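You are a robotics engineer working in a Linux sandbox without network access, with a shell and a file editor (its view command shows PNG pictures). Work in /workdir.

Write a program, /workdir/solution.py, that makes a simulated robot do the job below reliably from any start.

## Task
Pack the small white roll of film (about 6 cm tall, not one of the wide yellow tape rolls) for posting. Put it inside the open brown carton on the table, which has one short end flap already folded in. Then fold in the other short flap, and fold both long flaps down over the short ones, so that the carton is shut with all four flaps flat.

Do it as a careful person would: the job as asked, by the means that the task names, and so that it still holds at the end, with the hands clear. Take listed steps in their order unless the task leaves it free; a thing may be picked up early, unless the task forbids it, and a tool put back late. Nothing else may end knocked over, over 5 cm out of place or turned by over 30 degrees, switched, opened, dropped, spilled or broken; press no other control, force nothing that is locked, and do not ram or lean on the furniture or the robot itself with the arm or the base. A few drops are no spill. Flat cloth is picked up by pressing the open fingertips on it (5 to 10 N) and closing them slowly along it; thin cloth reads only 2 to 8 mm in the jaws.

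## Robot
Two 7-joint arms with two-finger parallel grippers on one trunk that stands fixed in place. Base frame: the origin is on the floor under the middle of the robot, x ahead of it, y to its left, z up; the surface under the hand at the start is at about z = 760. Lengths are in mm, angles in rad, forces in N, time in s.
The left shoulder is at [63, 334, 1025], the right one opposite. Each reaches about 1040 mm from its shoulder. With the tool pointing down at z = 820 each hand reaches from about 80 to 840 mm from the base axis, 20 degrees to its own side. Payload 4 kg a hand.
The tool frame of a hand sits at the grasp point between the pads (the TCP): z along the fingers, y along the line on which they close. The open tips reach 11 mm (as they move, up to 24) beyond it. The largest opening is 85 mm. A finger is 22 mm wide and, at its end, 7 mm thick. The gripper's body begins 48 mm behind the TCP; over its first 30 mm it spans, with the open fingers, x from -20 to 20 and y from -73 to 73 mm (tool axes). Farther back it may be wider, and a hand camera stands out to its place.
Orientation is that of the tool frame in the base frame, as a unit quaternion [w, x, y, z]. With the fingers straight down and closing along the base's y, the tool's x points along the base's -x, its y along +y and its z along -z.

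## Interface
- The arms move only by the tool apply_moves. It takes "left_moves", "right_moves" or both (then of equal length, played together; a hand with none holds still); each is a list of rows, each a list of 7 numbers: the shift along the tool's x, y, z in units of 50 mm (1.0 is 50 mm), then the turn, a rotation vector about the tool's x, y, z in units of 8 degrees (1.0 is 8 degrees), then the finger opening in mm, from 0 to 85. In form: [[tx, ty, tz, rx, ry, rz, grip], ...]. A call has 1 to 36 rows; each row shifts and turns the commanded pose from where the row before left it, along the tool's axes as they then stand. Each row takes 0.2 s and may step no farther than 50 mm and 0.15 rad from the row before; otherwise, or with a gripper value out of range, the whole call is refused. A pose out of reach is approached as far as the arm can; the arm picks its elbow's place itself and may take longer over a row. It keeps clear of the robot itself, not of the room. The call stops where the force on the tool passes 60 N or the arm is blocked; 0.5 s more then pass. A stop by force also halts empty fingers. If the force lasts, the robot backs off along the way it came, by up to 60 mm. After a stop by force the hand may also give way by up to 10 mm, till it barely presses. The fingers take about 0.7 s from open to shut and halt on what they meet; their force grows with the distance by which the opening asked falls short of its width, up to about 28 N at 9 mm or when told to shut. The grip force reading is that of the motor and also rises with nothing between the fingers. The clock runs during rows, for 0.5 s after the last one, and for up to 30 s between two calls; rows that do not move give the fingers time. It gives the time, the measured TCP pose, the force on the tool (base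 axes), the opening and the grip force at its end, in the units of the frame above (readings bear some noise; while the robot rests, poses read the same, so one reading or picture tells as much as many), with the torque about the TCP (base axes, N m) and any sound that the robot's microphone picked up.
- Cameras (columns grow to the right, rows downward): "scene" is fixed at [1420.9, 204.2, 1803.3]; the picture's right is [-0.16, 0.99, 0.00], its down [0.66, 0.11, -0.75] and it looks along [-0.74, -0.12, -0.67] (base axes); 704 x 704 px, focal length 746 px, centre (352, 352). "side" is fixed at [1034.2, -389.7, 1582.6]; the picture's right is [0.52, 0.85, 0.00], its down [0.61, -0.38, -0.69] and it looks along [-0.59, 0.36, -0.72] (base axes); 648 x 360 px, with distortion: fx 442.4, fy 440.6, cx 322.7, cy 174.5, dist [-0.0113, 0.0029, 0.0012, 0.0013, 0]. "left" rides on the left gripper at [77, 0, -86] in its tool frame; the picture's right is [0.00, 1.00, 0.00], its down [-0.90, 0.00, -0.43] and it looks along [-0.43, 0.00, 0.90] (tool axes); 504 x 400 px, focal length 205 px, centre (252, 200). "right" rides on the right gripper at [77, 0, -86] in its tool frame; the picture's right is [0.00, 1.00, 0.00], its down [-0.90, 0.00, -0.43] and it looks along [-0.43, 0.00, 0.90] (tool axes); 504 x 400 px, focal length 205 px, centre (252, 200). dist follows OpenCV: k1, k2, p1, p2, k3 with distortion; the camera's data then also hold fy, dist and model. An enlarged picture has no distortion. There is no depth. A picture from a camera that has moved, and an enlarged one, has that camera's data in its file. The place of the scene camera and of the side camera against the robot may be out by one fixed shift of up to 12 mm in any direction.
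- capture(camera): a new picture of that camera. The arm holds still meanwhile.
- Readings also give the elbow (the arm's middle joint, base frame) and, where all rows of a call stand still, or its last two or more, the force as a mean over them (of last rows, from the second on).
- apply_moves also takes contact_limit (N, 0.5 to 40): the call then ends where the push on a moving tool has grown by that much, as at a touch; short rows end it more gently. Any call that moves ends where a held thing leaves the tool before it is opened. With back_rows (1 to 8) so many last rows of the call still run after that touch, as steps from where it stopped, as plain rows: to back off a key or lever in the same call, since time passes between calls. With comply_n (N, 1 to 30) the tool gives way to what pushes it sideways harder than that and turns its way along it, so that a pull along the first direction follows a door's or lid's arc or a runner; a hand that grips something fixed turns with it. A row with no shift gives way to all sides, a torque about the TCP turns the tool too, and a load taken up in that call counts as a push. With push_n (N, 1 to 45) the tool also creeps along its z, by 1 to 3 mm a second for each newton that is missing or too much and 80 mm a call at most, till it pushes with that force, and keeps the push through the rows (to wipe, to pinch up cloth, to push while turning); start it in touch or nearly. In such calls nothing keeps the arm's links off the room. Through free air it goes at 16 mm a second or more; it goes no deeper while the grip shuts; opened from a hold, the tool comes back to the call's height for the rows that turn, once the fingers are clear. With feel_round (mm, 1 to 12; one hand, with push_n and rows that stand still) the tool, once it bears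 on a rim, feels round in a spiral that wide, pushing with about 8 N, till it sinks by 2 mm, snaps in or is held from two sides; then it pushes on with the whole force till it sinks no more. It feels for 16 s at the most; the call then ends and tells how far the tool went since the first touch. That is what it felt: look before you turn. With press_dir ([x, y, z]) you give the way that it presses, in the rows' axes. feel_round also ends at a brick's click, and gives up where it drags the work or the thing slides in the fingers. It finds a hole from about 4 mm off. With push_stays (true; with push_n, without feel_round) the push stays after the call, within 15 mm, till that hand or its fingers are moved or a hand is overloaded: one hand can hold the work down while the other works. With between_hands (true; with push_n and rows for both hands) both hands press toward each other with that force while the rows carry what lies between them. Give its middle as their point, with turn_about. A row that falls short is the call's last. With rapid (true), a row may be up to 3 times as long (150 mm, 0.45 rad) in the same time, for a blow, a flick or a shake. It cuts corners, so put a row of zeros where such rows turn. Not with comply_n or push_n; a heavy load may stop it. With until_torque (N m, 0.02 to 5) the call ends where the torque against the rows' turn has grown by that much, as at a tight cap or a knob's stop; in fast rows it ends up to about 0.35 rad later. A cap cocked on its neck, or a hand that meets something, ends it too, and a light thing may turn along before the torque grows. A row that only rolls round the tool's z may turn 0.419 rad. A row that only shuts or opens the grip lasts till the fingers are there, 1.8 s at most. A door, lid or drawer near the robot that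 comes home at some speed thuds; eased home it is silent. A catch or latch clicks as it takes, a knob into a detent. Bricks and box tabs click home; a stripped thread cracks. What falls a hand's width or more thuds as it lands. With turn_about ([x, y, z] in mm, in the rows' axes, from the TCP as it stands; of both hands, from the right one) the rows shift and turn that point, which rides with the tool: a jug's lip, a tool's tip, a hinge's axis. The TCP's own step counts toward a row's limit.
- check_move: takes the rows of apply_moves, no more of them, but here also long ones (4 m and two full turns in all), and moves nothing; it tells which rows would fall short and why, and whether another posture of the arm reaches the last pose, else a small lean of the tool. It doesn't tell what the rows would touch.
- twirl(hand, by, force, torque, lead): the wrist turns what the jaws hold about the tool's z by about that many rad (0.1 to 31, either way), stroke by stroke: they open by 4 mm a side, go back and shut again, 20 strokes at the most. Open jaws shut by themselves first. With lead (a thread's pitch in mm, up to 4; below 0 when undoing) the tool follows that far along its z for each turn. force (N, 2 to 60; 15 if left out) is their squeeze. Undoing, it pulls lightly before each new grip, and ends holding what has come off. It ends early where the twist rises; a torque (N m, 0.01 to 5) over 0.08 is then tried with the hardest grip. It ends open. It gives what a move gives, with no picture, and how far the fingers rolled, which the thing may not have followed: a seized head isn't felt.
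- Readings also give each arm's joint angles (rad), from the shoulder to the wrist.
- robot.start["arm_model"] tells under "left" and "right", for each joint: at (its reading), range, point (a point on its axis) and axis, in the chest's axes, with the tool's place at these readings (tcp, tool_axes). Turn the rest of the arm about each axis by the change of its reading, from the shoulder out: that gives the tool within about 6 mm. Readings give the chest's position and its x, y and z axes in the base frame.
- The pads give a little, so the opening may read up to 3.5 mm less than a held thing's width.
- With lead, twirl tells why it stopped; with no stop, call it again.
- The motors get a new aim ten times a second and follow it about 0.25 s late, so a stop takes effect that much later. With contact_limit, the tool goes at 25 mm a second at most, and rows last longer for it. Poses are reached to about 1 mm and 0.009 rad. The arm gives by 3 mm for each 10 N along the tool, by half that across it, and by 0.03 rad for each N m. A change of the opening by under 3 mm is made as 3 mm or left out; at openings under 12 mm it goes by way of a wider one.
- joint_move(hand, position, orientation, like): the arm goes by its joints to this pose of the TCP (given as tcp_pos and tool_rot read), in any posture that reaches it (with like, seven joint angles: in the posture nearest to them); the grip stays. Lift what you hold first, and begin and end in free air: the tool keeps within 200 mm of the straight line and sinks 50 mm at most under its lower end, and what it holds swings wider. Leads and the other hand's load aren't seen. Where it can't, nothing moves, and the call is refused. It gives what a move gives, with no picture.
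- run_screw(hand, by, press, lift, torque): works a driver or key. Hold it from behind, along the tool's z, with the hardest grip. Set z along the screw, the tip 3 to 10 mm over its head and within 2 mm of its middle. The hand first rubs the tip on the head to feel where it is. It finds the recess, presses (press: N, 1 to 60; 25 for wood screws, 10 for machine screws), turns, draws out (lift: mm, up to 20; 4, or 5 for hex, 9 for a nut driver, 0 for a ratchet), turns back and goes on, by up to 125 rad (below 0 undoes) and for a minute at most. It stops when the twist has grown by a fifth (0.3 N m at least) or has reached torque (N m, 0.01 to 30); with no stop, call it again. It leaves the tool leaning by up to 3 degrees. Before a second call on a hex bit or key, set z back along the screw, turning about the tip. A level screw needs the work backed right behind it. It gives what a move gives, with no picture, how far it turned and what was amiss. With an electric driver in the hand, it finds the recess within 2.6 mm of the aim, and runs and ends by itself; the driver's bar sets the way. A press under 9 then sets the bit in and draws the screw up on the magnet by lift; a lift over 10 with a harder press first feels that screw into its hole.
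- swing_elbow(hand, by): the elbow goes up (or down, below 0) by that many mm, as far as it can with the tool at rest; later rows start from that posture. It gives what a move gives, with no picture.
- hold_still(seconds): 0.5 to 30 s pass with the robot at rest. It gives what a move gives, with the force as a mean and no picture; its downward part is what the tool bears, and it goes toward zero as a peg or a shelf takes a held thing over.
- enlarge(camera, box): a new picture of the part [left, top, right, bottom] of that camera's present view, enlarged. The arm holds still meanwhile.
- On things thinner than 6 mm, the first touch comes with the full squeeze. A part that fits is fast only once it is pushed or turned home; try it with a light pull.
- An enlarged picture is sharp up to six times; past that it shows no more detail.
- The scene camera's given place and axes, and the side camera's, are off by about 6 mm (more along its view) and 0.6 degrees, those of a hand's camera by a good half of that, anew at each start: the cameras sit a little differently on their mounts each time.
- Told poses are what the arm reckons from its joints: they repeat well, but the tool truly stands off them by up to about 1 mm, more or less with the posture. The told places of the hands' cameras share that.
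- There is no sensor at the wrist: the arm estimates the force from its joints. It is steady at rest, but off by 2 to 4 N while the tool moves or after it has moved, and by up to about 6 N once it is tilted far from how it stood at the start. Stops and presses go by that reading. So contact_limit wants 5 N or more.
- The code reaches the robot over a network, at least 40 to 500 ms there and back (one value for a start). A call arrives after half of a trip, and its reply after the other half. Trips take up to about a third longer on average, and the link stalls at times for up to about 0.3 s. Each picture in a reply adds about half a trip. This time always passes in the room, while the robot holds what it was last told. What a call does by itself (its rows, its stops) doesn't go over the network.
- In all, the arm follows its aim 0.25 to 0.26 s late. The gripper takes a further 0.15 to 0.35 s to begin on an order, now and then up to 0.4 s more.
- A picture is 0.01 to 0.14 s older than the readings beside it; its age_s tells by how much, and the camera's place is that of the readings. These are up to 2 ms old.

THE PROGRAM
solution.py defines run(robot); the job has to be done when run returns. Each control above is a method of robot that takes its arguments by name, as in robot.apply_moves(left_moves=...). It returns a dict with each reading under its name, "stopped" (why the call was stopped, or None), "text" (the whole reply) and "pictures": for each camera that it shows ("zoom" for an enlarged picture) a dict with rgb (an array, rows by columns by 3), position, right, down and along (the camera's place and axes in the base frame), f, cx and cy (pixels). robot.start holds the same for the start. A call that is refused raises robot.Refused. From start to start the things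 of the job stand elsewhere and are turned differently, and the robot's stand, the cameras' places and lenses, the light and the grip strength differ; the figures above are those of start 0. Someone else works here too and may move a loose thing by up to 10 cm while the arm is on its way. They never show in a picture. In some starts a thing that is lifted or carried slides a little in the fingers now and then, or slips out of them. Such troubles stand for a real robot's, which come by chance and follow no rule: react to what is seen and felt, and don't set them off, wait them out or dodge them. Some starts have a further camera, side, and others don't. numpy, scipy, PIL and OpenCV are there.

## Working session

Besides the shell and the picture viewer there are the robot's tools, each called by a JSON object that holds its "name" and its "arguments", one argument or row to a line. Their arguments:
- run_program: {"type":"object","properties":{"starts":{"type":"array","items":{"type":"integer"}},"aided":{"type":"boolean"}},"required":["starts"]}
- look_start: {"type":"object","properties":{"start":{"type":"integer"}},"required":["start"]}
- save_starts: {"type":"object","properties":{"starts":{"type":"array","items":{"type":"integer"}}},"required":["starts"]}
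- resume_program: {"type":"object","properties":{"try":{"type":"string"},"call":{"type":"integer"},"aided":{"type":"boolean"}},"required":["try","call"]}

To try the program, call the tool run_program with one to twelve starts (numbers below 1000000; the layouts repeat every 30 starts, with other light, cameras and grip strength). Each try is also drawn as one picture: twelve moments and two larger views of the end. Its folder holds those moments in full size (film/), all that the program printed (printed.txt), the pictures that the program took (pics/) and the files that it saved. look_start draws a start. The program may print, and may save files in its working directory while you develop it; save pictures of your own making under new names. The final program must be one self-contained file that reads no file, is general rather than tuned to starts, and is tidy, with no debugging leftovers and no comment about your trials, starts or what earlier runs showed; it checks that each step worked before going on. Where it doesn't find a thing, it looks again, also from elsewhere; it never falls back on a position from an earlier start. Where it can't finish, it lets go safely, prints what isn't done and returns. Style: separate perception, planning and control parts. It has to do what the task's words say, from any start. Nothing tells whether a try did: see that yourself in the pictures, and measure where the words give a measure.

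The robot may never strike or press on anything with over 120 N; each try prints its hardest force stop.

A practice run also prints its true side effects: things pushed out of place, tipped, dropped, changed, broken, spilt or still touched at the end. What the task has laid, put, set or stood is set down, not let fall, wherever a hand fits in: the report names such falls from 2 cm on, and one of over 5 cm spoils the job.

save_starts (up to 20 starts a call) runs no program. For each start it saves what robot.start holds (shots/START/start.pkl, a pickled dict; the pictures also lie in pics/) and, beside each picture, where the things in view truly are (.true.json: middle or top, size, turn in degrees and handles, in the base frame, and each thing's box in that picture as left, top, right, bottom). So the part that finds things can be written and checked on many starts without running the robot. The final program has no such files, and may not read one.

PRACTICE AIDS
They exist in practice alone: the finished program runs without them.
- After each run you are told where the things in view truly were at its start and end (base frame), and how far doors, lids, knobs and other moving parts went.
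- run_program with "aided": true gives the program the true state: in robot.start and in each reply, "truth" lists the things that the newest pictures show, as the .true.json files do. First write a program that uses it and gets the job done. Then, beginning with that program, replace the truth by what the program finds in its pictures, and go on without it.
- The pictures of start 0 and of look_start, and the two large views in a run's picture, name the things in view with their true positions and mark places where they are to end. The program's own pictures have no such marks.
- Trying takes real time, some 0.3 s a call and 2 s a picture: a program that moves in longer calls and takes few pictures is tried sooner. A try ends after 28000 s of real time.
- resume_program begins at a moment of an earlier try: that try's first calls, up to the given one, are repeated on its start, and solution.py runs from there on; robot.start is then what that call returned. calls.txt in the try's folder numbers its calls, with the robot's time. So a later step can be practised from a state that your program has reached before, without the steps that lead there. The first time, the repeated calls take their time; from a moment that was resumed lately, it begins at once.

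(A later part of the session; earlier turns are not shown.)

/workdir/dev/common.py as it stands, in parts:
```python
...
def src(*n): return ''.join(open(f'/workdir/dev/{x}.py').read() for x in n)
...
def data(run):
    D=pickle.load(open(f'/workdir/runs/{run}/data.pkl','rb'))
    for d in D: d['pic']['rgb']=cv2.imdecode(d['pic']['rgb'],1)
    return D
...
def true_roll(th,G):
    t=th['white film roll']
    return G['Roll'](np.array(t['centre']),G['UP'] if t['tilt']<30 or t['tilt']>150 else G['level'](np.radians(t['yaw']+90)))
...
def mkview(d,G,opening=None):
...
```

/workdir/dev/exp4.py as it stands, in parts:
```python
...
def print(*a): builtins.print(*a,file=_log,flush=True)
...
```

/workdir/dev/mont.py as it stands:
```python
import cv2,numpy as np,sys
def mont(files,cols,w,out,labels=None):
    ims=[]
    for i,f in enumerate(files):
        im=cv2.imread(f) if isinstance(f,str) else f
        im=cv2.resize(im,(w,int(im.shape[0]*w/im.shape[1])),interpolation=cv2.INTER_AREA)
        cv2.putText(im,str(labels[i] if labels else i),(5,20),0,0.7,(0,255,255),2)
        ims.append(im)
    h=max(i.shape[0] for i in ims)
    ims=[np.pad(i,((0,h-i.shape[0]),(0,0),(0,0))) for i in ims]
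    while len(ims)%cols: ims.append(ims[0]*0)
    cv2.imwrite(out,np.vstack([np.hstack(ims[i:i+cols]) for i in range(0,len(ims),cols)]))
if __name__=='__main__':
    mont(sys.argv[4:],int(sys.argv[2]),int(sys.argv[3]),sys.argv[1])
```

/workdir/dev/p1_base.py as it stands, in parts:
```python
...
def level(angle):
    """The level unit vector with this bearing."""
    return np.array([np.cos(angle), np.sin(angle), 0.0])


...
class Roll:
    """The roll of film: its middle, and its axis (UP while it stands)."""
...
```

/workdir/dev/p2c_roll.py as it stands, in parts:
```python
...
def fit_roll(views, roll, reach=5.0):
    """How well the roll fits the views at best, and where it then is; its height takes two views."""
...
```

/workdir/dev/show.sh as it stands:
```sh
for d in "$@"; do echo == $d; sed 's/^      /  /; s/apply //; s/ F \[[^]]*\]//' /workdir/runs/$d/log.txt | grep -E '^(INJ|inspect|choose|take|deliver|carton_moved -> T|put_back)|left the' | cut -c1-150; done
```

{"name": "run_program", "arguments": {
  "starts": [82,83,84,88,90,91,92,94],
  "aided": true
}}

```text
start 82: the program ran to its end; ended at 378 s after 151 calls; force stops 0; side effects: none; picture: runs/013_start82/film.png
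truly, at the start (base frame, mm): white film roll middle [805.0, 257.0, 792.0], turned -93.0 degrees; mailer carton middle [498.0, -329.0, 796.0], turned -70.0 degrees; mailer carton left flap middle [443.0, -179.0, 893.0], turned to 7.0 degrees (shut -90.0, open 60.0); mailer carton front flap middle [377.0, -373.0, 897.0], turned to 6.0 degrees (shut -90.0, open 60.0); mailer carton back flap middle [617.0, -286.0, 898.0], turned to 4.0 degrees (shut -90.0, open 60.0); dispatch pad middle [470.0, -20.0, 764.0], turned -94.0 degrees; shipping label middle [605.0, -35.0, 761.0], its own corners [[564.0, -98.0, 761.0], [640.0, -102.0, 761.0], [646.0, 28.0, 761.0], [570.0, 32.0, 761.0]], 100% lying open; mailer carton right flap middle [529.0, -414.0, 832.0], turned to -90.0 degrees (shut -90.0, open 60.0); mat grip pack middle [563.0, 151.0, 776.0], turned -93.0 degrees; black divider board middle [572.0, 247.0, 835.0], turned -111.0 degrees; mat grip pack middle [561.0, 196.0, 776.0], turned -93.0 degrees; amber parcel tape middle [418.0, 179.0, 782.0], turned -90.0 degrees; mat grip pack middle [569.0, 195.0, 768.0], turned -93.0 degrees; black grip box middle [597.0, 217.0, 797.0], turned -93.0 degrees; orange crayon marker middle [659.0, 206.0, 774.0], turned 177.0 degrees; mat grip pack middle [571.0, 240.0, 776.0], turned -93.0 degrees
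truly, at the end (base frame, mm): white film roll middle [477.0, -273.0, 797.0], turned 139.0 degrees; mailer carton middle [498.0, -329.0, 796.0], turned -70.0 degrees; mailer carton left flap middle [467.0, -244.0, 832.0], turned to -90.0 degrees (shut -90.0, open 60.0); mailer carton front flap middle [440.0, -350.0, 837.0], turned to -90.0 degrees (shut -90.0, open 60.0); mailer carton back flap middle [556.0, -308.0, 837.0], turned to -90.0 degrees (shut -90.0, open 60.0)
truly, parts that move: mailer carton left flap turns from -90 (shut) to 60 (open) degrees: 7 at the start, -90 to 7 on the way, -90 at the end; mailer carton front flap turns from -90 (shut) to 60 (open) degrees: 6 at the start, -90 to 6.1 on the way, -90 at the end; mailer carton back flap turns from -90 (shut) to 60 (open) degrees: 4 at the start, -90 to 4 on the way, -90 at the end; mailer carton right flap turns from -90 (shut) to 60 (open) degrees: -90 at the start, -90 to -90 on the way, -90 at the end
INJECT right 0.0 0 [ 470.  -12. 1042.]
The roll is packed and the carton is shut.

start 83: the program ran to its end; ended at 335 s after 150 calls; force stops 0; side effects: none; picture: runs/013_start83/film.png
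truly, at the start (base frame, mm): white film roll middle [828.0, 315.0, 792.0], turned -90.0 degrees; mailer carton middle [718.0, -447.0, 796.0], turned -37.0 degrees; mailer carton left flap middle [590.0, -351.0, 893.0], turned to 7.0 degrees (shut -90.0, open 60.0); mailer carton front flap middle [641.0, -550.0, 897.0], turned to 6.0 degrees (shut -90.0, open 60.0); mailer carton back flap middle [794.0, -346.0, 898.0], turned to 4.0 degrees (shut -90.0, open 60.0); black divider board middle [622.0, 297.0, 835.0], turned -112.0 degrees; white ballpoint pen middle [533.0, 391.0, 766.0], turned -93.0 degrees; yellow parcel tape middle [486.0, 334.0, 784.0], turned -90.0 degrees; mat grip pack middle [620.0, 334.0, 776.0], turned -93.0 degrees; mat grip pack middle [621.0, 290.0, 776.0], turned -93.0 degrees; white ballpoint pen middle [683.0, 372.0, 766.0], turned -91.0 degrees; black grip box middle [647.0, 267.0, 797.0], turned -93.0 degrees; amber parcel tape middle [468.0, 229.0, 782.0], turned -90.0 degrees; mat grip pack middle [611.0, 246.0, 776.0], turned -93.0 degrees; mat grip pack middle [613.0, 201.0, 776.0], turned -93.0 degrees; orange crayon marker middle [709.0, 256.0, 774.0], turned 177.0 degrees
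truly, at the end (base frame, mm): white film roll middle [662.0, -412.0, 795.0], turned -7.0 degrees; mailer carton middle [714.0, -443.0, 796.0], turned -36.0 degrees; mailer carton left flap middle [641.0, -389.0, 832.0], turned to -90.0 degrees (shut -90.0, open 60.0); mailer carton front flap middle [678.0, -493.0, 837.0], turned to -90.0 degrees (shut -90.0, open 60.0); mailer carton back flap middle [751.0, -393.0, 837.0], turned to -90.0 degrees (shut -90.0, open 60.0)
truly, parts that move: mailer carton left flap turns from -90 (shut) to 60 (open) degrees: 7 at the start, -90 to 27.6 on the way, -90 at the end; mailer carton front flap turns from -90 (shut) to 60 (open) degrees: 6 at the start, -90 to 6.1 on the way, -90 at the end; mailer carton back flap turns from -90 (shut) to 60 (open) degrees: 4 at the start, -90 to 4.1 on the way, -90 at the end; mailer carton right flap turns from -90 (shut) to 60 (open) degrees: -90 at the start, -90 to -90 on the way, -90 at the end; stapler arm turns from 0 (shut) to 9 (open) degrees: -0 at the start, -0 to -0 on the way, -0 at the end; parcel scale tare button slides from 0 (shut) to 2 (open) mm: -0 at the start, -0 to -0 on the way, -0 at the end
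INJECT right 0.7 0 [ 630. -318. 1044.]
The roll is packed and the carton is shut.

start 84: the program ran to its end; ended at 390 s after 178 calls; force stops 0; side effects: none; picture: runs/013_start84/film.png
truly, at the start (base frame, mm): white film roll middle [878.0, 265.0, 792.0], turned -90.0 degrees; mailer carton middle [677.0, -464.0, 796.0], turned 11.0 degrees; mailer carton left flap middle [521.0, -496.0, 893.0], turned to 7.0 degrees (shut -90.0, open 60.0); mailer carton front flap middle [702.0, -590.0, 897.0], turned to 6.0 degrees (shut -90.0, open 60.0); mailer carton back flap middle [652.0, -340.0, 898.0], turned to 4.0 degrees (shut -90.0, open 60.0); white ballpoint pen middle [583.0, 341.0, 766.0], turned -93.0 degrees; yellow parcel tape middle [536.0, 284.0, 784.0], turned -90.0 degrees; black divider board middle [672.0, 247.0, 835.0], turned -112.0 degrees; mat grip pack middle [670.0, 284.0, 776.0], turned -93.0 degrees; mat grip pack middle [671.0, 240.0, 776.0], turned -93.0 degrees; white ballpoint pen middle [733.0, 322.0, 766.0], turned -91.0 degrees; amber parcel tape middle [518.0, 179.0, 782.0], turned -90.0 degrees; black grip box middle [697.0, 217.0, 797.0], turned -93.0 degrees; mat grip pack middle [661.0, 196.0, 776.0], turned -93.0 degrees; mat grip pack middle [669.0, 195.0, 768.0], turned -93.0 degrees; grey doormat middle [769.0, 656.0, 775.0], its own corners [[384.0, 951.0, 730.0], [380.0, 433.0, 731.0], [1163.0, 376.0, 778.0], [1179.0, 861.0, 778.0]], 100% lying open
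truly, at the end (base frame, mm): white film roll middle [618.0, -473.0, 797.0], turned -90.0 degrees; mailer carton middle [677.0, -465.0, 796.0], turned 11.0 degrees; mailer carton left flap middle [588.0, -483.0, 832.0], turned to -90.0 degrees (shut -90.0, open 60.0); mailer carton front flap middle [689.0, -525.0, 837.0], turned to -90.0 degrees (shut -90.0, open 60.0); mailer carton back flap middle [665.0, -404.0, 837.0], turned to -90.0 degrees (shut -90.0, open 60.0)
truly, parts that move: mailer carton left flap turns from -90 (shut) to 60 (open) degrees: 7 at the start, -90 to 7 on the way, -90 at the end; mailer carton front flap turns from -90 (shut) to 60 (open) degrees: 6 at the start, -90 to 6.1 on the way, -90 at the end; mailer carton back flap turns from -90 (shut) to 60 (open) degrees: 4 at the start, -90 to 4 on the way, -90 at the end; mailer carton right flap turns from -90 (shut) to 60 (open) degrees: -90 at the start, -90 to -90 on the way, -90 at the end; stapler arm turns from 0 (shut) to 9 (open) degrees: -0 at the start, -0 to -0 on the way, -0 at the end
INJECT right 0.7 0 [ 603. -337. 1057.]
The roll is packed and the carton is shut.

start 88: the program ran to its end; ended at 344 s after 168 calls; force stops 0; side effects: none; picture: runs/013_start88/film.png
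truly, at the start (base frame, mm): white film roll middle [778.0, 315.0, 792.0], turned -90.0 degrees; mailer carton middle [635.0, -366.0, 796.0], turned -128.0 degrees; mailer carton left flap middle [733.0, -240.0, 893.0], turned to 7.0 degrees (shut -90.0, open 60.0); mailer carton front flap middle [534.0, -287.0, 897.0], turned to 6.0 degrees (shut -90.0, open 60.0); mailer carton back flap middle [734.0, -444.0, 898.0], turned to 4.0 degrees (shut -90.0, open 60.0); mailer carton right flap middle [579.0, -438.0, 832.0], turned to -90.0 degrees (shut -90.0, open 60.0); shipping label middle [605.0, 15.0, 761.0], its own corners [[564.0, -48.0, 761.0], [640.0, -52.0, 761.0], [646.0, 78.0, 761.0], [570.0, 82.0, 761.0]], 100% lying open; dispatch pad middle [470.0, 30.0, 764.0], turned -94.0 degrees; mat grip pack middle [563.0, 201.0, 776.0], turned -93.0 degrees; black divider board middle [572.0, 297.0, 835.0], turned -111.0 degrees; mat grip pack middle [561.0, 246.0, 776.0], turned -93.0 degrees; amber parcel tape middle [418.0, 229.0, 782.0], turned -90.0 degrees; mat grip pack middle [569.0, 245.0, 768.0], turned -93.0 degrees; black grip box middle [597.0, 267.0, 797.0], turned -93.0 degrees; orange crayon marker middle [659.0, 256.0, 774.0], turned 177.0 degrees; mat grip pack middle [571.0, 290.0, 776.0], turned -93.0 degrees
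truly, at the end (base frame, mm): white film roll middle [632.0, -321.0, 797.0], turned -47.0 degrees; mailer carton middle [633.0, -364.0, 796.0], turned -128.0 degrees; mailer carton left flap middle [688.0, -292.0, 832.0], turned to -90.0 degrees (shut -90.0, open 60.0); mailer carton front flap middle [584.0, -326.0, 837.0], turned to -90.0 degrees (shut -90.0, open 60.0); mailer carton back flap middle [682.0, -401.0, 837.0], turned to -90.0 degrees (shut -90.0, open 60.0)
truly, parts that move: mailer carton left flap turns from -90 (shut) to 60 (open) degrees: 7 at the start, -90 to 7.1 on the way, -90 at the end; mailer carton front flap turns from -90 (shut) to 60 (open) degrees: 6 at the start, -90 to 23.6 on the way, -90 at the end; mailer carton back flap turns from -90 (shut) to 60 (open) degrees: 4 at the start, -90 to 4.5 on the way, -90 at the end; mailer carton right flap turns from -90 (shut) to 60 (open) degrees: -90 at the start, -90 to -90 on the way, -90 at the end; stapler arm turns from 0 (shut) to 9 (open) degrees: -0 at the start, -0 to -0 on the way, -0 at the end; parcel scale tare button slides from 0 (shut) to 2 (open) mm: -0 at the start, -0 to -0 on the way, -0 at the end
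INJECT right 0.7 0 [ 577. -251. 1042.]
The roll is packed and the carton is shut.

start 90: the program ran to its end; ended at 239 s after 94 calls; force stops 0; side effects: none; picture: runs/013_start90/film.png
truly, at the start (base frame, mm): white film roll middle [678.0, 415.0, 792.0], turned -90.0 degrees; mailer carton middle [407.0, -222.0, 796.0], turned 118.0 degrees; mailer carton left flap middle [483.0, -362.0, 893.0], turned to 7.0 degrees (shut -90.0, open 60.0); mailer carton front flap middle [520.0, -161.0, 897.0], turned to 6.0 degrees (shut -90.0, open 60.0); mailer carton back flap middle [296.0, -282.0, 898.0], turned to 4.0 degrees (shut -90.0, open 60.0); mailer carton right flap middle [364.0, -142.0, 832.0], turned to -90.0 degrees (shut -90.0, open 60.0); shipping label middle [505.0, 115.0, 761.0], its own corners [[464.0, 52.0, 761.0], [540.0, 48.0, 761.0], [546.0, 178.0, 761.0], [470.0, 182.0, 761.0]], 100% lying open; dispatch pad middle [370.0, 130.0, 764.0], turned -94.0 degrees; used dark mailer middle [751.0, 189.0, 765.0], its own corners [[585.0, 90.0, 763.0], [910.0, 50.0, 760.0], [900.0, 285.0, 769.0], [610.0, 360.0, 761.0]], 100% lying open; mat grip pack middle [463.0, 301.0, 776.0], turned -93.0 degrees
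truly, at the end (base frame, mm): white film roll middle [424.0, -254.0, 797.0], turned -161.0 degrees; mailer carton middle [407.0, -222.0, 796.0], turned 118.0 degrees; mailer carton left flap middle [450.0, -302.0, 832.0], turned to -90.0 degrees (shut -90.0, open 60.0); mailer carton front flap middle [461.0, -193.0, 837.0], turned to -90.0 degrees (shut -90.0, open 60.0); mailer carton back flap middle [353.0, -251.0, 837.0], turned to -90.0 degrees (shut -90.0, open 60.0); yellow parcel tape middle [336.0, 434.0, 784.0], turned -90.0 degrees; white ballpoint pen middle [383.0, 491.0, 766.0], turned -93.0 degrees; black divider board middle [472.0, 397.0, 835.0], turned -112.0 degrees
truly, parts that move: mailer carton left flap turns from -90 (shut) to 60 (open) degrees: 7 at the start, -90 to 7 on the way, -90 at the end; mailer carton front flap turns from -90 (shut) to 60 (open) degrees: 6 at the start, -90 to 6.1 on the way, -90 at the end; mailer carton back flap turns from -90 (shut) to 60 (open) degrees: 4 at the start, -90 to 4 on the way, -90 at the end; mailer carton right flap turns from -90 (shut) to 60 (open) degrees: -90 at the start, -90 to -90 on the way, -90 at the end; stapler arm turns from 0 (shut) to 9 (open) degrees: -0 at the start, -0 to -0 on the way, -0 at the end
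The roll is packed and the carton is shut.

start 91: the program ran to its end; ended at 462 s after 214 calls; force stops 0; side effects: none; picture: runs/013_start91/film.png
truly, at the start (base frame, mm): white film roll middle [778.0, 315.0, 792.0], turned -90.0 degrees; mailer carton middle [646.0, -229.0, 796.0], turned 13.0 degrees; mailer carton left flap middle [491.0, -266.0, 893.0], turned to 7.0 degrees (shut -90.0, open 60.0); mailer carton front flap middle [675.0, -354.0, 897.0], turned to 6.0 degrees (shut -90.0, open 60.0); mailer carton back flap middle [617.0, -106.0, 898.0], turned to 4.0 degrees (shut -90.0, open 60.0); dispatch pad middle [470.0, 30.0, 764.0], turned -94.0 degrees; amber parcel tape middle [418.0, 229.0, 782.0], turned -90.0 degrees; mat grip pack middle [563.0, 201.0, 776.0], turned -93.0 degrees; black divider board middle [572.0, 297.0, 835.0], turned -112.0 degrees; shipping label middle [605.0, 15.0, 761.0], its own corners [[564.0, -48.0, 761.0], [640.0, -52.0, 761.0], [646.0, 78.0, 761.0], [570.0, 82.0, 761.0]], 100% lying open; mat grip pack middle [561.0, 246.0, 776.0], turned -93.0 degrees; yellow parcel tape middle [436.0, 334.0, 784.0], turned -90.0 degrees
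truly, at the end (base frame, mm): mailer carton middle [646.0, -229.0, 796.0], turned 13.0 degrees; mailer carton left flap middle [558.0, -250.0, 832.0], turned to -90.0 degrees (shut -90.0, open 60.0); mailer carton front flap middle [660.0, -289.0, 837.0], turned to -90.0 degrees (shut -90.0, open 60.0); mailer carton back flap middle [632.0, -169.0, 837.0], turned to -90.0 degrees (shut -90.0, open 60.0)
truly, parts that move: mailer carton left flap turns from -90 (shut) to 60 (open) degrees: 7 at the start, -90 to 7 on the way, -90 at the end; mailer carton front flap turns from -90 (shut) to 60 (open) degrees: 6 at the start, -90 to 6.1 on the way, -90 at the end; mailer carton back flap turns from -90 (shut) to 60 (open) degrees: 4 at the start, -90 to 4.4 on the way, -90 at the end; mailer carton right flap turns from -90 (shut) to 60 (open) degrees: -90 at the start, -90 to -90 on the way, -90 at the end; stapler arm turns from 0 (shut) to 9 (open) degrees: -0 at the start, -0 to -0 on the way, -0 at the end
INJECT right 0.55 0 [ 540. -119. 1057.]
The roll is packed and the carton is shut.

start 92: the program ran to its end; ended at 352 s after 174 calls; force stops 0; side effects: none; picture: runs/013_start92/film.png
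truly, at the start (base frame, mm): white film roll middle [778.0, 315.0, 792.0], turned -90.0 degrees; mailer carton middle [517.0, -249.0, 796.0], turned 139.0 degrees; mailer carton left flap middle [638.0, -353.0, 893.0], turned to 7.0 degrees (shut -90.0, open 60.0); mailer carton front flap middle [601.0, -152.0, 897.0], turned to 6.0 degrees (shut -90.0, open 60.0); mailer carton back flap middle [435.0, -345.0, 898.0], turned to 4.0 degrees (shut -90.0, open 60.0); mailer carton right flap middle [448.0, -190.0, 832.0], turned to -90.0 degrees (shut -90.0, open 60.0); dispatch pad middle [470.0, 30.0, 764.0], turned -94.0 degrees; shipping label middle [605.0, 15.0, 761.0], its own corners [[564.0, -48.0, 761.0], [640.0, -52.0, 761.0], [646.0, 78.0, 761.0], [570.0, 82.0, 761.0]], 100% lying open; mat grip pack middle [563.0, 201.0, 776.0], turned -93.0 degrees; mat grip pack middle [559.0, 201.0, 768.0], turned -93.0 degrees; black divider board middle [572.0, 297.0, 835.0], turned -111.0 degrees; mat grip pack middle [561.0, 246.0, 776.0], turned -93.0 degrees; amber parcel tape middle [418.0, 229.0, 782.0], turned -90.0 degrees; mat grip pack middle [569.0, 245.0, 768.0], turned -93.0 degrees; black grip box middle [597.0, 267.0, 797.0], turned -93.0 degrees; orange crayon marker middle [659.0, 256.0, 774.0], turned 177.0 degrees
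truly, at the end (base frame, mm): white film roll middle [544.0, -272.0, 797.0], turned 169.0 degrees; mailer carton middle [517.0, -249.0, 796.0], turned 139.0 degrees; mailer carton left flap middle [586.0, -308.0, 832.0], turned to -90.0 degrees (shut -90.0, open 60.0); mailer carton front flap middle [557.0, -202.0, 837.0], turned to -90.0 degrees (shut -90.0, open 60.0); mailer carton back flap middle [477.0, -296.0, 837.0], turned to -90.0 degrees (shut -90.0, open 60.0)
truly, parts that move: mailer carton left flap turns from -90 (shut) to 60 (open) degrees: 7 at the start, -90 to 7 on the way, -90 at the end; mailer carton front flap turns from -90 (shut) to 60 (open) degrees: 6 at the start, -90 to 6.1 on the way, -90 at the end; mailer carton back flap turns from -90 (shut) to 60 (open) degrees: 4 at the start, -90 to 4 on the way, -90 at the end; mailer carton right flap turns from -90 (shut) to 60 (open) degrees: -90 at the start, -90 to -90 on the way, -90 at the end; stapler arm turns from 0 (shut) to 9 (open) degrees: -0 at the start, -0 to -0 on the way, -0 at the end
The roll is packed and the carton is shut.

start 94: the program ran to its end; ended at 1798 s after 900 calls; force stops 0; side effects: none; picture: runs/013_start94/film.png
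truly, at the start (base frame, mm): white film roll middle [778.0, 315.0, 792.0], turned -90.0 degrees; mailer carton middle [483.0, -303.0, 796.0], turned -114.0 degrees; mailer carton left flap middle [548.0, -158.0, 893.0], turned to 7.0 degrees (shut -90.0, open 60.0); mailer carton front flap middle [366.0, -250.0, 897.0], turned to 6.0 degrees (shut -90.0, open 60.0); mailer carton back flap middle [598.0, -355.0, 898.0], turned to 4.0 degrees (shut -90.0, open 60.0); mailer carton right flap middle [446.0, -386.0, 832.0], turned to -90.0 degrees (shut -90.0, open 60.0); shipping label middle [605.0, 15.0, 761.0], its own corners [[564.0, -48.0, 761.0], [640.0, -52.0, 761.0], [646.0, 78.0, 761.0], [570.0, 82.0, 761.0]], 100% lying open; dispatch pad middle [470.0, 30.0, 764.0], turned -94.0 degrees; mat grip pack middle [563.0, 201.0, 776.0], turned -93.0 degrees; black divider board middle [572.0, 297.0, 835.0], turned -111.0 degrees; mat grip pack middle [561.0, 246.0, 776.0], turned -93.0 degrees; amber parcel tape middle [418.0, 229.0, 782.0], turned -90.0 degrees; mat grip pack middle [569.0, 245.0, 768.0], turned -93.0 degrees; black grip box middle [597.0, 267.0, 797.0], turned -93.0 degrees; orange crayon marker middle [659.0, 256.0, 774.0], turned 177.0 degrees; mat grip pack middle [571.0, 290.0, 776.0], turned -93.0 degrees
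truly, at the end (base frame, mm): mailer carton middle [484.0, -302.0, 796.0], turned -114.0 degrees; mailer carton left flap middle [521.0, -219.0, 832.0], turned to -90.0 degrees (shut -90.0, open 60.0); mailer carton front flap middle [427.0, -277.0, 837.0], turned to -90.0 degrees (shut -90.0, open 60.0); mailer carton back flap middle [540.0, -327.0, 837.0], turned to -90.0 degrees (shut -90.0, open 60.0); mailer carton right flap middle [446.0, -385.0, 832.0], turned to -90.0 degrees (shut -90.0, open 60.0)
truly, parts that move: mailer carton left flap turns from -90 (shut) to 60 (open) degrees: 7 at the start, -90 to 7 on the way, -90 at the end; mailer carton front flap turns from -90 (shut) to 60 (open) degrees: 6 at the start, -90 to 6.1 on the way, -90 at the end; mailer carton back flap turns from -90 (shut) to 60 (open) degrees: 4 at the start, -90 to 4 on the way, -90 at the end; mailer carton right flap turns from -90 (shut) to 60 (open) degrees: -90 at the start, -90 to -90 on the way, -90 at the end; stapler arm turns from 0 (shut) to 9 (open) degrees: -0 at the start, -0 to -0 on the way, -0 at the end
INJECT right 0.7 0 [ 553. -200. 1042.]
The roll is packed and the carton is shut.
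```

```bash
cd /workdir/runs; sh ../dev/show.sh 013_start82 013_start83 013_start84 013_start88 013_start91 013_start92 | grep -vE '^(take -> Roll|choose)'; sh ../dev/show.sh 013_start94 | head -70; grep -A3 -B3 INJECT 013_start9[14]/log.txt | cut -c1-160
```

```text
== 013_start82
inspect -> [0.76, Roll[802.8 257.  791.3]S] (1.8s)
deliver -> True (0.0s)
inspect -> [0.73, Roll[470.4 -12.5 796.6]S] (2.5s)
INJECT right 0.0 0 [ 470.  -12. 1042.]
deliver -> False (0.4s)
inspect -> [0.72, Roll[470.9 -17.3 796. ]S] (2.6s)
deliver -> True (0.3s)
inspect -> [0.66, Roll[ 477.6 -270.1  795.7]S] (0.5s)
== 013_start83
inspect -> [0.82, Roll[832.2 313.6 785.8]S] (1.4s)
deliver -> True (0.0s)
inspect -> [0.71, Roll[547.7 -91.4 786.1]S] (3.3s)
INJECT right 0.7 0 [ 630. -318. 1044.]
deliver -> False (0.1s)
inspect -> [0.68, Roll[ 641.1 -423.5  789.1]L58] (1.0s)
deliver -> True (0.2s)
inspect -> [0.79, Roll[ 659.8 -414.5  788. ]L82] (0.6s)
== 013_start84
inspect -> [0.79, Roll[877.4 263.9 793.7]S] (1.7s)
deliver -> True (0.0s)
inspect -> [0.71, Roll[563.3 -17.9 799.7]S] (2.8s)
INJECT right 0.7 0 [ 603. -337. 1057.]
deliver -> False (0.1s)
inspect -> [0.74, Roll[ 593.9 -321.6  790.1]S] (2.2s)
deliver -> True (0.0s)
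inspect -> [0.70, Roll[563.6 -15.4 797.8]S] (2.6s)
deliver -> True (0.2s)
inspect -> [0.77, Roll[ 617.8 -469.5  796.7]S] (0.6s)
== 013_start88
inspect -> [0.78, Roll[775.1 318.2 790.8]S] (2.0s)
deliver -> True (0.0s)
inspect -> [0.73, Roll[496.8 -93.9 796.6]S] (2.9s)
take -> None (0.6s)
inspect -> [0.74, Roll[443.3 -83.8 796.6]S] (2.7s)
INJECT right 0.7 0 [ 577. -251. 1042.]
deliver -> False (0.3s)
inspect -> [0.67, Roll[ 600.3 -261.5  801.5]S] (0.7s)
deliver -> True (0.4s)
inspect -> [0.81, Roll[ 629.3 -321.1  801.2]S] (0.4s)
== 013_start91
inspect -> [0.74, Roll[778.2 313.7 788. ]S] (1.5s)
deliver -> True (0.0s)
inspect -> [0.70, Roll[473.   27.3 794. ]S] (3.1s)
INJECT right 0.55 0 [ 540. -119. 1057.]
deliver -> False (0.1s)
inspect -> [0.24, Roll[593.6 -17.2 786. ]L88] (2.3s)
inspect -> [0.47, Roll[486.9  99.2 792.5]L100] (1.2s)
inspect -> [0.26, Roll[ 939.5 -250.7  784.8]S] (1.6s)
inspect -> [0.50, Roll[487.4  96.6 791.4]L100] (1.3s)
inspect -> [0.00, None] (0.1s)
inspect -> [0.00, None] (0.4s)
inspect -> [0.22, Roll[823.4 279.7 774.2]L74] (1.3s)
deliver -> True (0.3s)
inspect -> [0.79, Roll[ 590.3 -241.   793.4]L98] (0.7s)
== 013_start92
inspect -> [0.80, Roll[777.2 316.2 795.9]S] (1.9s)
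deliver -> True (0.1s)
inspect -> [0.70, Roll[686.2 -71.1 792.8]S] (3.2s)
  57 121.5 right [684.4, -72.0, 891.4] w 39.6 0.1 ([682.0, -59.0, 791.0], 0) stopped in row 5 (right hand): the held thing left the tool; the comma 
deliver -> False (0.2s)
inspect -> [0.68, Roll[681.2 -60.4 792.4]S] (3.3s)
  82 160.5 right [679.6, -61.0, 923.7] w 40.0 0.0 ([685.0, -47.0, 791.0], 0) stopped in row 6 (right hand): the held thing left the tool; the comma 
deliver -> False (0.3s)
inspect -> [0.69, Roll[684.2 -48.2 791.9]S] (2.0s)
deliver -> True (0.3s)
inspect -> [0.75, Roll[ 542.7 -273.8  800.2]S] (0.4s)
== 013_start94
inspect -> [0.73, Roll[780.8 314.6 795. ]S] (1.7s)
choose_grasp -> [left, Pose[781. 315. 807.]lean24, [670. -90. 760.]] (1.2s)
take -> Roll[779.3 313.9 792. ]S (0.6s)
deliver -> True (0.1s)
inspect -> [0.72, Roll[668.9 -88.1 788.8]S] (2.9s)
choose_grasp -> [right, Pose[669. -88. 807.]lean0, None] (0.4s)
take -> Roll[667.2 -89.1 792. ]S (0.6s)
INJECT right 0.7 0 [ 553. -200. 1042.]
deliver -> False (0.4s)
inspect -> [0.51, Roll[ 507.1 -312.9  791.8]L49] (1.5s)
inspect -> [0.17, Roll[235.2 165.8 788.7]L89] (1.6s)
inspect -> [0.19, Roll[404.4 348.5 782.5]L88] (1.3s)
inspect -> [0.57, Roll[ 501.8 -319.1  792. ]L48] (0.6s)
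choose_grasp -> [right, Pose[ 502. -319.  798.]lean32, None] (1.5s)
take -> None (0.5s)
inspect -> [0.54, Roll[ 502.2 -318.5  793.1]L48] (0.7s)
inspect -> [0.24, Roll[395.2 231.  799.4]L90] (1.7s)
inspect -> [0.17, Roll[234.2 167.3 787.5]L88] (1.4s)
inspect -> [0.00, None] (0.7s)
inspect -> [0.54, Roll[ 501.6 -319.7  788.7]L47] (0.6s)
inspect -> [0.21, Roll[891.4 134.8 783. ]L103] (1.5s)
inspect -> [0.25, Roll[418.9 226.  798.4]L134] (1.7s)
inspect -> [0.00, None] (0.5s)
inspect -> [0.30, Roll[822.2 278.8 781.8]L67] (1.7s)
choose_grasp -> [right, Pose[ 502. -319.  798.]lean32, None] (1.2s)
take -> None (0.6s)
inspect -> [0.55, Roll[ 502.1 -318.9  792.7]L48] (0.8s)
inspect -> [0.26, Roll[414.1 235.8 780.6]L102] (1.4s)
inspect -> [0.23, Roll[417.4 236.9 768.1]L88] (1.8s)
inspect -> [0.55, Roll[ 505.2 -314.7  794.3]L50] (0.6s)
inspect -> [0.28, Roll[595.7  15.9 786.5]L86] (0.9s)
inspect -> [0.19, Roll[993.7 156.1 780.9]L150] (1.0s)
inspect -> [0.28, Roll[432.2 331.7 788.7]L105] (1.2s)
inspect -> [0.00, None] (0.4s)
inspect -> [0.27, Roll[822.5 279.7 770.2]L76] (1.5s)
choose_grasp -> [right, Pose[ 502. -319.  798.]lean24, None] (0.7s)
take -> None (0.4s)
inspect -> [0.53, Roll[ 502.1 -318.9  791.5]L48] (0.8s)
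inspect -> [0.17, Roll[232.9 164.8 784.3]L89] (1.3s)
inspect -> [0.55, Roll[ 505.4 -314.2  794.5]L49] (0.5s)
inspect -> [0.18, Roll[983.   78.2 787.7]L135] (1.0s)
inspect -> [0.29, Roll[429.8 331.3 783.4]L53] (0.9s)
inspect -> [0.29, Roll[418.8 224.3 781.8]L148] (0.9s)
choose_grasp -> [right, Pose[ 505. -314.  798.]lean24, None] (0.8s)
take -> None (0.5s)
inspect -> [0.54, Roll[ 501.8 -318.7  792.1]L47] (0.6s)
inspect -> [0.32, Roll[395.6 230.1 780. ]L173] (1.7s)
inspect -> [0.16, Roll[234.3 166.1 788.7]L89] (1.2s)
inspect -> [0.54, Roll[ 507.2 -313.3  792.7]L48] (0.7s)
inspect -> [0.32, Roll[599.5   9.  777.5]L86] (1.2s)
inspect -> [0.18, Roll[980.6  79.5 785.6]L132] (1.1s)
inspect -> [0.31, Roll[431.6 331.  787. ]L72] (0.9s)
inspect -> [0.00, None] (0.3s)
inspect -> [0.35, Roll[826.1 282.6 779.9]L73] (1.5s)
choose_grasp -> [right, Pose[ 502. -319.  798.]lean32, None] (1.2s)
take -> None (0.5s)
inspect -> [0.54, Roll[ 502.1 -318.6  792. ]L48] (0.7s)
inspect -> [0.56, Roll[ 507.  -313.3  792.7]L49] (0.5s)
inspect -> [0.18, Roll[984.   74.6 781.2]L140] (1.5s)
inspect -> [0.21, Roll[437.1 332.8 788.6]L53] (1.0s)
inspect -> [0.24, Roll[413.7 227.4 790.2]L98] (1.5s)
choose_grasp -> [right, Pose[ 507. -313.  798.]lean24, None] (1.0s)
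take -> None (0.5s)
inspect -> [0.56, Roll[ 501.8 -318.7  792.7]L48] (0.6s)
inspect -> [0.23, Roll[396.8 234.2 793.5]L68] (1.5s)
inspect -> [0.16, Roll[233.  164.1 785. ]L90] (1.9s)
inspect -> [0.52, Roll[ 505.9 -314.2  793.9]L48] (0.6s)
inspect -> [0.19, Roll[891.4 134.3 781.9]L102] (1.1s)
inspect -> [0.23, Roll[431.1 332.4 791. ]L98] (0.8s)
013_start91/log.txt-      58 apply 129.2 right [539.1, -119.2, 1058.0] w 57.9 37.5 F [-2.7, -0.1, 0.7] ([537.0, -120.0, 1050.0], 0)  
013_start91/log.txt-      59 apply 130.8 right [539.1, -119.1, 1057.4] w 85.2 0.0 F [-0.4, -0.9, 0.9] ([490.0, 98.0, 794.0], 80)  ['heard: thud']
013_start91/log.txt-      60 apply 132.7 right [539.1, -119.1, 1057.4] w 39.6 0.0 F [-0.4, -1.0, 0.9] ([488.0, 98.0, 794.0], 80)  
013_start91/log.txt:INJECT right 0.55 0 [ 540. -119. 1057.]
013_start91/log.txt-deliver -> False (0.1s)
013_start91/log.txt-      61 apply 133.7 right [539.4, -119.2, 1080.2] w 39.6 0.0 F [-0.3, 1.4, -0.1] ([488.0, 98.0, 794.0], 80)  
013_start91/log.txt-      62 joint 137.9 right [283.7, -611.9, 1180.3] w 39.6 0.1 F [-1.1, 0.9, 0.7] ([488.0, 98.0, 794.0], 80)  
--
013_start94/log.txt-      58 apply 127.5 right [552.7, -199.9, 1041.5] w 58.1 30.4 F [-0.6, 0.7, -1.7] ([553.0, -200.0, 1026.0], 0)  
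013_start94/log.txt-      59 apply 129.3 right [552.9, -200.0, 1041.3] w 85.1 0.0 F [0.0, 0.1, -0.8] ([501.0, -321.0, 795.0], 90)  ['heard: thud']
013_start94/log.txt-      60 apply 131.1 right [552.9, -199.9, 1041.3] w 40.3 0.0 F [-0.2, 0.2, -0.8] ([501.0, -321.0, 795.0], 90)  
013_start94/log.txt:INJECT right 0.7 0 [ 553. -200. 1042.]
013_start94/log.txt-deliver -> False (0.4s)
013_start94/log.txt-      61 apply 132.2 right [552.9, -200.1, 1079.8] w 40.3 0.1 F [-0.5, 0.5, -1.7] ([501.0, -321.0, 795.0], 90)  
013_start94/log.txt-      62 joint 135.9 right [283.1, -612.1, 1179.7] w 40.3 0.1 F [-1.2, 1.4, -0.6] ([501.0, -321.0, 795.0], 90)  
```

```bash
cd /workdir/runs; awk '/^choose_grasp/{n++} n==3' 013_start94/log.txt | head -30 | cut -c1-190; cd ../dev; python - <<'E'
from common import *
D=data('013_start94')
idx=[i for i,d in enumerate(D) if d['tag'] in('take','inspect') and i>22][:14]
print([(i,D[i]['tag']) for i in idx])
sel=idx[:2]+[i for i in idx if D[i]['tag']=='take'][:4]
mont([D[i]['pic']['rgb'][...,::-1].copy() for i in sel],3,504,'a.png',sel)
E
```

```text
choose_grasp -> [right, Pose[ 502. -319.  798.]lean32, None] (1.5s)
      96 apply 197.8 right [450.9, -158.6, 1081.3] w 84.7 0.0 F [-0.2, 1.2, -1.7] ([501.0, -321.0, 795.0], 90)  
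      97 joint 204.3 right [501.6, -319.7, 1079.7] w 84.7 0.1 F [-1.6, 1.4, -1.8] ([501.0, -321.0, 795.0], 90)  
      98 apply 205.7 right [501.6, -319.2, 967.3] w 84.7 0.1 F [-0.5, 1.8, -1.1] ([501.0, -321.0, 795.0], 90)  
      99 apply 206.9 right [502.0, -319.0, 967.8] w 84.7 0.1 F [-0.4, 1.9, -1.2] ([501.0, -321.0, 795.0], 90)  
      100 pic right 33 ([501.0, -321.0, 795.0], 90, 139.0)
track_roll -> Roll[ 506.5 -315.4  792. ]L49 (0.1s)
      101 apply 208.7 right [507.3, -315.5, 862.6] w 84.7 0.0 F [-0.1, 0.9, -0.3] ([501.0, -321.0, 795.0], 90)  
      102 pic right 34 ([501.0, -321.0, 795.0], 90, 139.0)
track_roll -> Roll[ 501.5 -321.2  789.8]L48 (0.2s)
      103 apply 209.9 right [501.1, -321.5, 852.4] w 84.7 0.1 F [-1.8, 0.3, -0.3] ([501.0, -321.0, 795.0], 90)  
      104 apply 212.8 right [501.2, -320.7, 797.5] w 84.7 0.0 F [-1.7, 0.4, -0.6] ([501.0, -321.0, 795.0], 90)  
      105 pic right 35 ([501.0, -321.0, 795.0], 90, 139.0)
track_roll -> None (0.1s)
take -> None (0.5s)
      106 apply 214.3 right [501.7, -320.3, 797.9] w 84.7 0.1 F [-1.5, 0.7, -0.5] ([501.0, -321.0, 795.0], 90)  
      107 apply 217.2 right [501.3, -321.1, 1080.1] w 84.7 0.1 F [-0.7, 0.1, -2.2] ([501.0, -321.0, 795.0], 90)  
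      108 joint 224.7 right [451.9, -320.4, 1080.1] w 84.7 0.0 F [1.5, -0.1, -0.4] ([501.0, -321.0, 795.0], 90)  
      109 apply 225.9 right [451.7, -320.0, 1005.8] w 84.7 0.0 F [0.2, 1.1, 1.0] ([501.0, -321.0, 795.0], 90)  
      110 pic right 36 ([501.0, -321.0, 795.0], 90, 139.0)
search_roll -> [[0.56, Roll[ 502.7 -318.3  788.7]L48], [0.28, Roll[ 500.9 -315.1  826.7]L48], [0.22, Roll[ 342.4 -422.   863.7]L152]] (0.2s)
      111 apply 228.2 right [517.9, -162.8, 1005.7] w 84.7 0.0 F [0.3, 0.2, -0.2] ([501.0, -321.0, 795.0], 90)  
      112 pic right 37 ([501.0, -321.0, 795.0], 90, 139.0)
best_of_pair -> [0.54, Roll[ 502.2 -318.5  793.1]L48] (0.3s)
inspect -> [0.54, Roll[ 502.2 -318.5  793.1]L48] (0.7s)
      113 apply 230.0 right [517.0, -162.9, 1080.7] w 84.7 0.1 F [0.2, -0.1, -0.5] ([501.0, -321.0, 795.0], 90)  
      114 joint 234.1 right [283.4, -612.0, 1180.6] w 84.7 0.0 F [-0.2, -0.4, 0.2] ([501.0, -321.0, 795.0], 90)  
      115 pic scene 38 ([501.0, -321.0, 795.0], 90, 139.0)
      116 pic side 39 ([501.0, -321.0, 795.0], 90, 139.0)
search_roll -> [[0.36, Roll[231.2 429.5 788.7]L53], [0.32, Roll[264.5 387.6 788.7]L29], [0.31, Roll[803.9 263.5 788.7]L-3], [0.31, Roll[825.5 262.7 788.7]L-2]] (4.1s)
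[(23, 'inspect'), (24, 'inspect'), (27, 'inspect'), (28, 'inspect'), (29, 'inspect'), (30, 'inspect'), (31, 'inspect'), (32, 'inspect'), (33, 'take'), (34, 'take'), (35, 'take'), (36, 'inspect'), (37, 'inspect'), (40, 'inspect')]
```

View /workdir/dev/a.png

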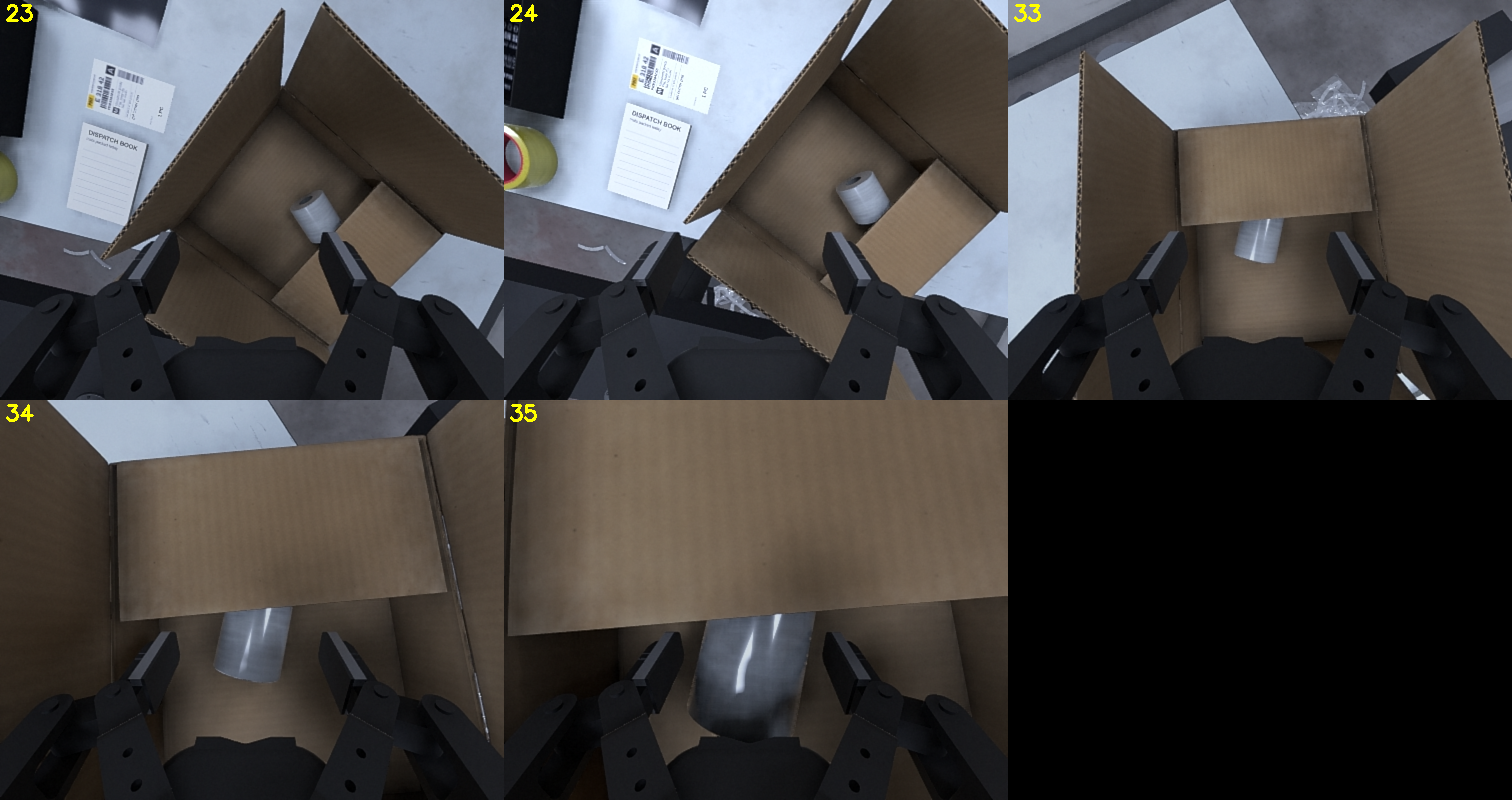

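```bash
cd /workdir/runs; for f in $(grep -l '^take -> None' 0{09,10,11,12,13}*/log.txt | grep -v start94); do echo $f; grep -B12 '^take -> None' $f | sed 's/^      /  /; s/apply //; s/ F \[[^]]*\]//' | cut -c1-140; done
```

```text
010_start47/log.txt
inspect -> [0.72, Roll[589.5 -55.5 791.8]S] (2.9s)
find_roll -> Roll[589.5 -55.5 791.8]S (2.9s)
choose_grasp -> [right, Pose[589. -56. 807.]lean0, None] (0.4s)
  45 117.9 right [543.8, 91.6, 1080.4] w 85.1 0.0 ([592.0, -56.0, 791.0], 0)  
  46 joint 120.2 right [589.4, -55.5, 1079.5] w 85.1 0.1 ([592.0, -56.0, 791.0], 0)  
  47 121.8 right [589.7, -55.3, 978.4] w 85.1 0.2 ([592.0, -56.0, 791.0], 0)  
  48 123.2 right [588.9, -56.0, 977.9] w 85.1 0.0 ([592.0, -56.0, 791.0], 0)  
  49 pic right 17 ([592.0, -56.0, 791.0], 0, -134.0)
track_roll -> Roll[589.5 -54.7 791.8]S (0.1s)
  50 125.5 right [590.9, -54.6, 871.6] w 85.1 0.2 ([639.0, -84.0, 791.0], 0)  
  51 pic right 18 ([667.0, -101.0, 791.0], 0, -134.0)
track_roll -> None (0.2s)
take -> None (0.4s)
013_start88/log.txt
  47 joint 112.8 right [497.2, -93.7, 1080.4] w 85.0 0.1 ([498.0, -93.0, 791.0], 0)  
  48 114.2 right [496.3, -93.7, 977.1] w 85.0 0.1 ([498.0, -93.0, 791.0], 0)  
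  49 115.5 right [496.5, -94.0, 977.2] w 85.0 0.0 ([498.0, -93.0, 791.0], 0)  
  50 pic right 17 ([498.0, -93.0, 791.0], 0, -133.0)
track_roll -> Roll[497.1 -93.5 796.6]S (0.1s)
  51 117.2 right [496.8, -93.3, 872.2] w 85.0 0.1 ([467.0, -87.0, 791.0], 0)  
  52 pic right 18 ([446.0, -83.0, 791.0], 0, -133.0)
track_roll -> Roll[495.9 -94.2 792. ]S (0.2s)
  53 118.3 right [496.0, -94.1, 861.4] w 85.0 0.1 ([445.0, -82.0, 791.0], 0)  
  54 121.1 right [495.5, -94.2, 807.1] w 85.0 0.1 ([445.0, -82.0, 791.0], 0)  
  55 pic right 19 ([445.0, -82.0, 791.0], 0, -133.0)
track_roll -> None (0.1s)
take -> None (0.6s)
```

```bash
cd /workdir/dev; cat > t16.py <<'E'
from common import *
exec(src('p1_base','p2_view','p2b_carton','p2c_roll','p3_plan'))
rng=np.random.default_rng(0)
res={0:[],1:[],2:[]}
for run in sorted(os.path.basename(os.path.dirname(f)) for f in glob.glob('/workdir/runs/01[123]*/data.pkl')):
    D=data(run);k=0
    for i,d in enumerate(D[:60]):
        k=k+1 if d['tag']=='take' else 0
        if not k: continue
        v=mkview(d,globals());r=true_roll(d['truth'],globals())
        m,f=fit_roll([v],Roll(r.centre+rng.uniform(-1,1,3)*[4,4,10],r.axis))
        off=[fit_roll([v],Roll(r.centre+level(a)*L,r.axis)) for a,L in zip(rng.uniform(0,7,3),(45,70,100))]
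        res[k-1].append((m,max(o[0] for o in off),r.stands,run,i))
for k,v in res.items():
    print(k,'true low S',[(round(a[0],2),a[3],a[4]) for a in sorted(x for x in v if x[2])[:4]])
    print(k,'true low L',[(round(a[0],2),a[3],a[4]) for a in sorted(x for x in v if not x[2])[:8]])
    print(k,'false high',[(round(a[1],2),bool(a[2])) for a in sorted(v,key=lambda x:-x[1])[:6]])
E
python t16.py
```

```text
0 true low S [(0.54, '013_start92', 25), (0.56, '011_start72', 17), (0.6, '011_start68', 17), (0.6, '011_start78', 17)]
0 true low L [(0.44, '013_start83', 25), (0.46, '013_start94', 33), (0.47, '013_start91', 47), (0.7, '012_start80', 25)]
0 false high [(0.24, False), (0.18, False), (0.18, True), (0.17, True), (0.17, True), (0.16, True)]
1 true low S [(0.35, '013_start88', 31), (0.49, '011_start78', 18), (0.5, '012_start82', 26), (0.54, '012_start82', 18)]
1 true low L [(0.4, '013_start91', 48), (0.46, '013_start94', 34), (0.57, '013_start83', 26), (0.71, '012_start80', 26)]
1 false high [(0.23, False), (0.18, True), (0.17, True), (0.17, True), (0.16, True), (0.14, True)]
2 true low S [(-0.0, '013_start88', 19), (0.05, '013_start88', 24), (0.36, '011_start75', 14), (0.4, '011_start73', 14)]
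2 true low L [(0.11, '013_start94', 35), (0.22, '012_start80', 27), (0.39, '013_start91', 49), (0.47, '013_start83', 27)]
2 false high [(0.22, True), (0.18, True), (0.18, True), (0.18, True), (0.16, True), (0.16, True)]
```

```bash
cd /workdir/dev; grep -B3 -A4 'pic right 24' ../runs/013_start88/log.txt | cut -c1-150; python - <<'E'
from common import *
ims=[];lab=[]
for r,i in(('013_start88',24),('013_start88',31),('011_start75',14),('011_start73',14),('012_start80',27),('013_start91',49)):
    D=data(r);ims.append(D[i]['pic']['rgb'][...,::-1].copy());lab.append(f'{r} {i}')
mont(ims,3,504,'a.png',lab)
E
```

```text
track_roll -> Roll[443.9 -83.  795.5]S (0.2s)
      70 apply 142.0 right [444.1, -82.9, 862.1] w 85.0 0.0 F [0.4, 0.2, 1.0] ([445.0, -82.0, 791.0], 0)  
      71 apply 145.0 right [444.1, -83.0, 807.2] w 85.0 0.1 F [-0.4, -0.2, 0.5] ([445.0, -82.0, 791.0], 0)  
      72 pic right 24 ([445.0, -82.0, 791.0], 0, -133.0)
track_roll -> Roll[443.9 -82.3 795.5]S (0.1s)
      73 apply 147.1 right [444.2, -82.9, 807.4] w 58.1 43.4 F [-0.5, 0.0, 0.8] ([445.0, -83.0, 791.0], 0)  
take -> Roll[443.9 -83.  792. ]S (0.5s)
carrying_height -> 1042.40 (0.1s)
```

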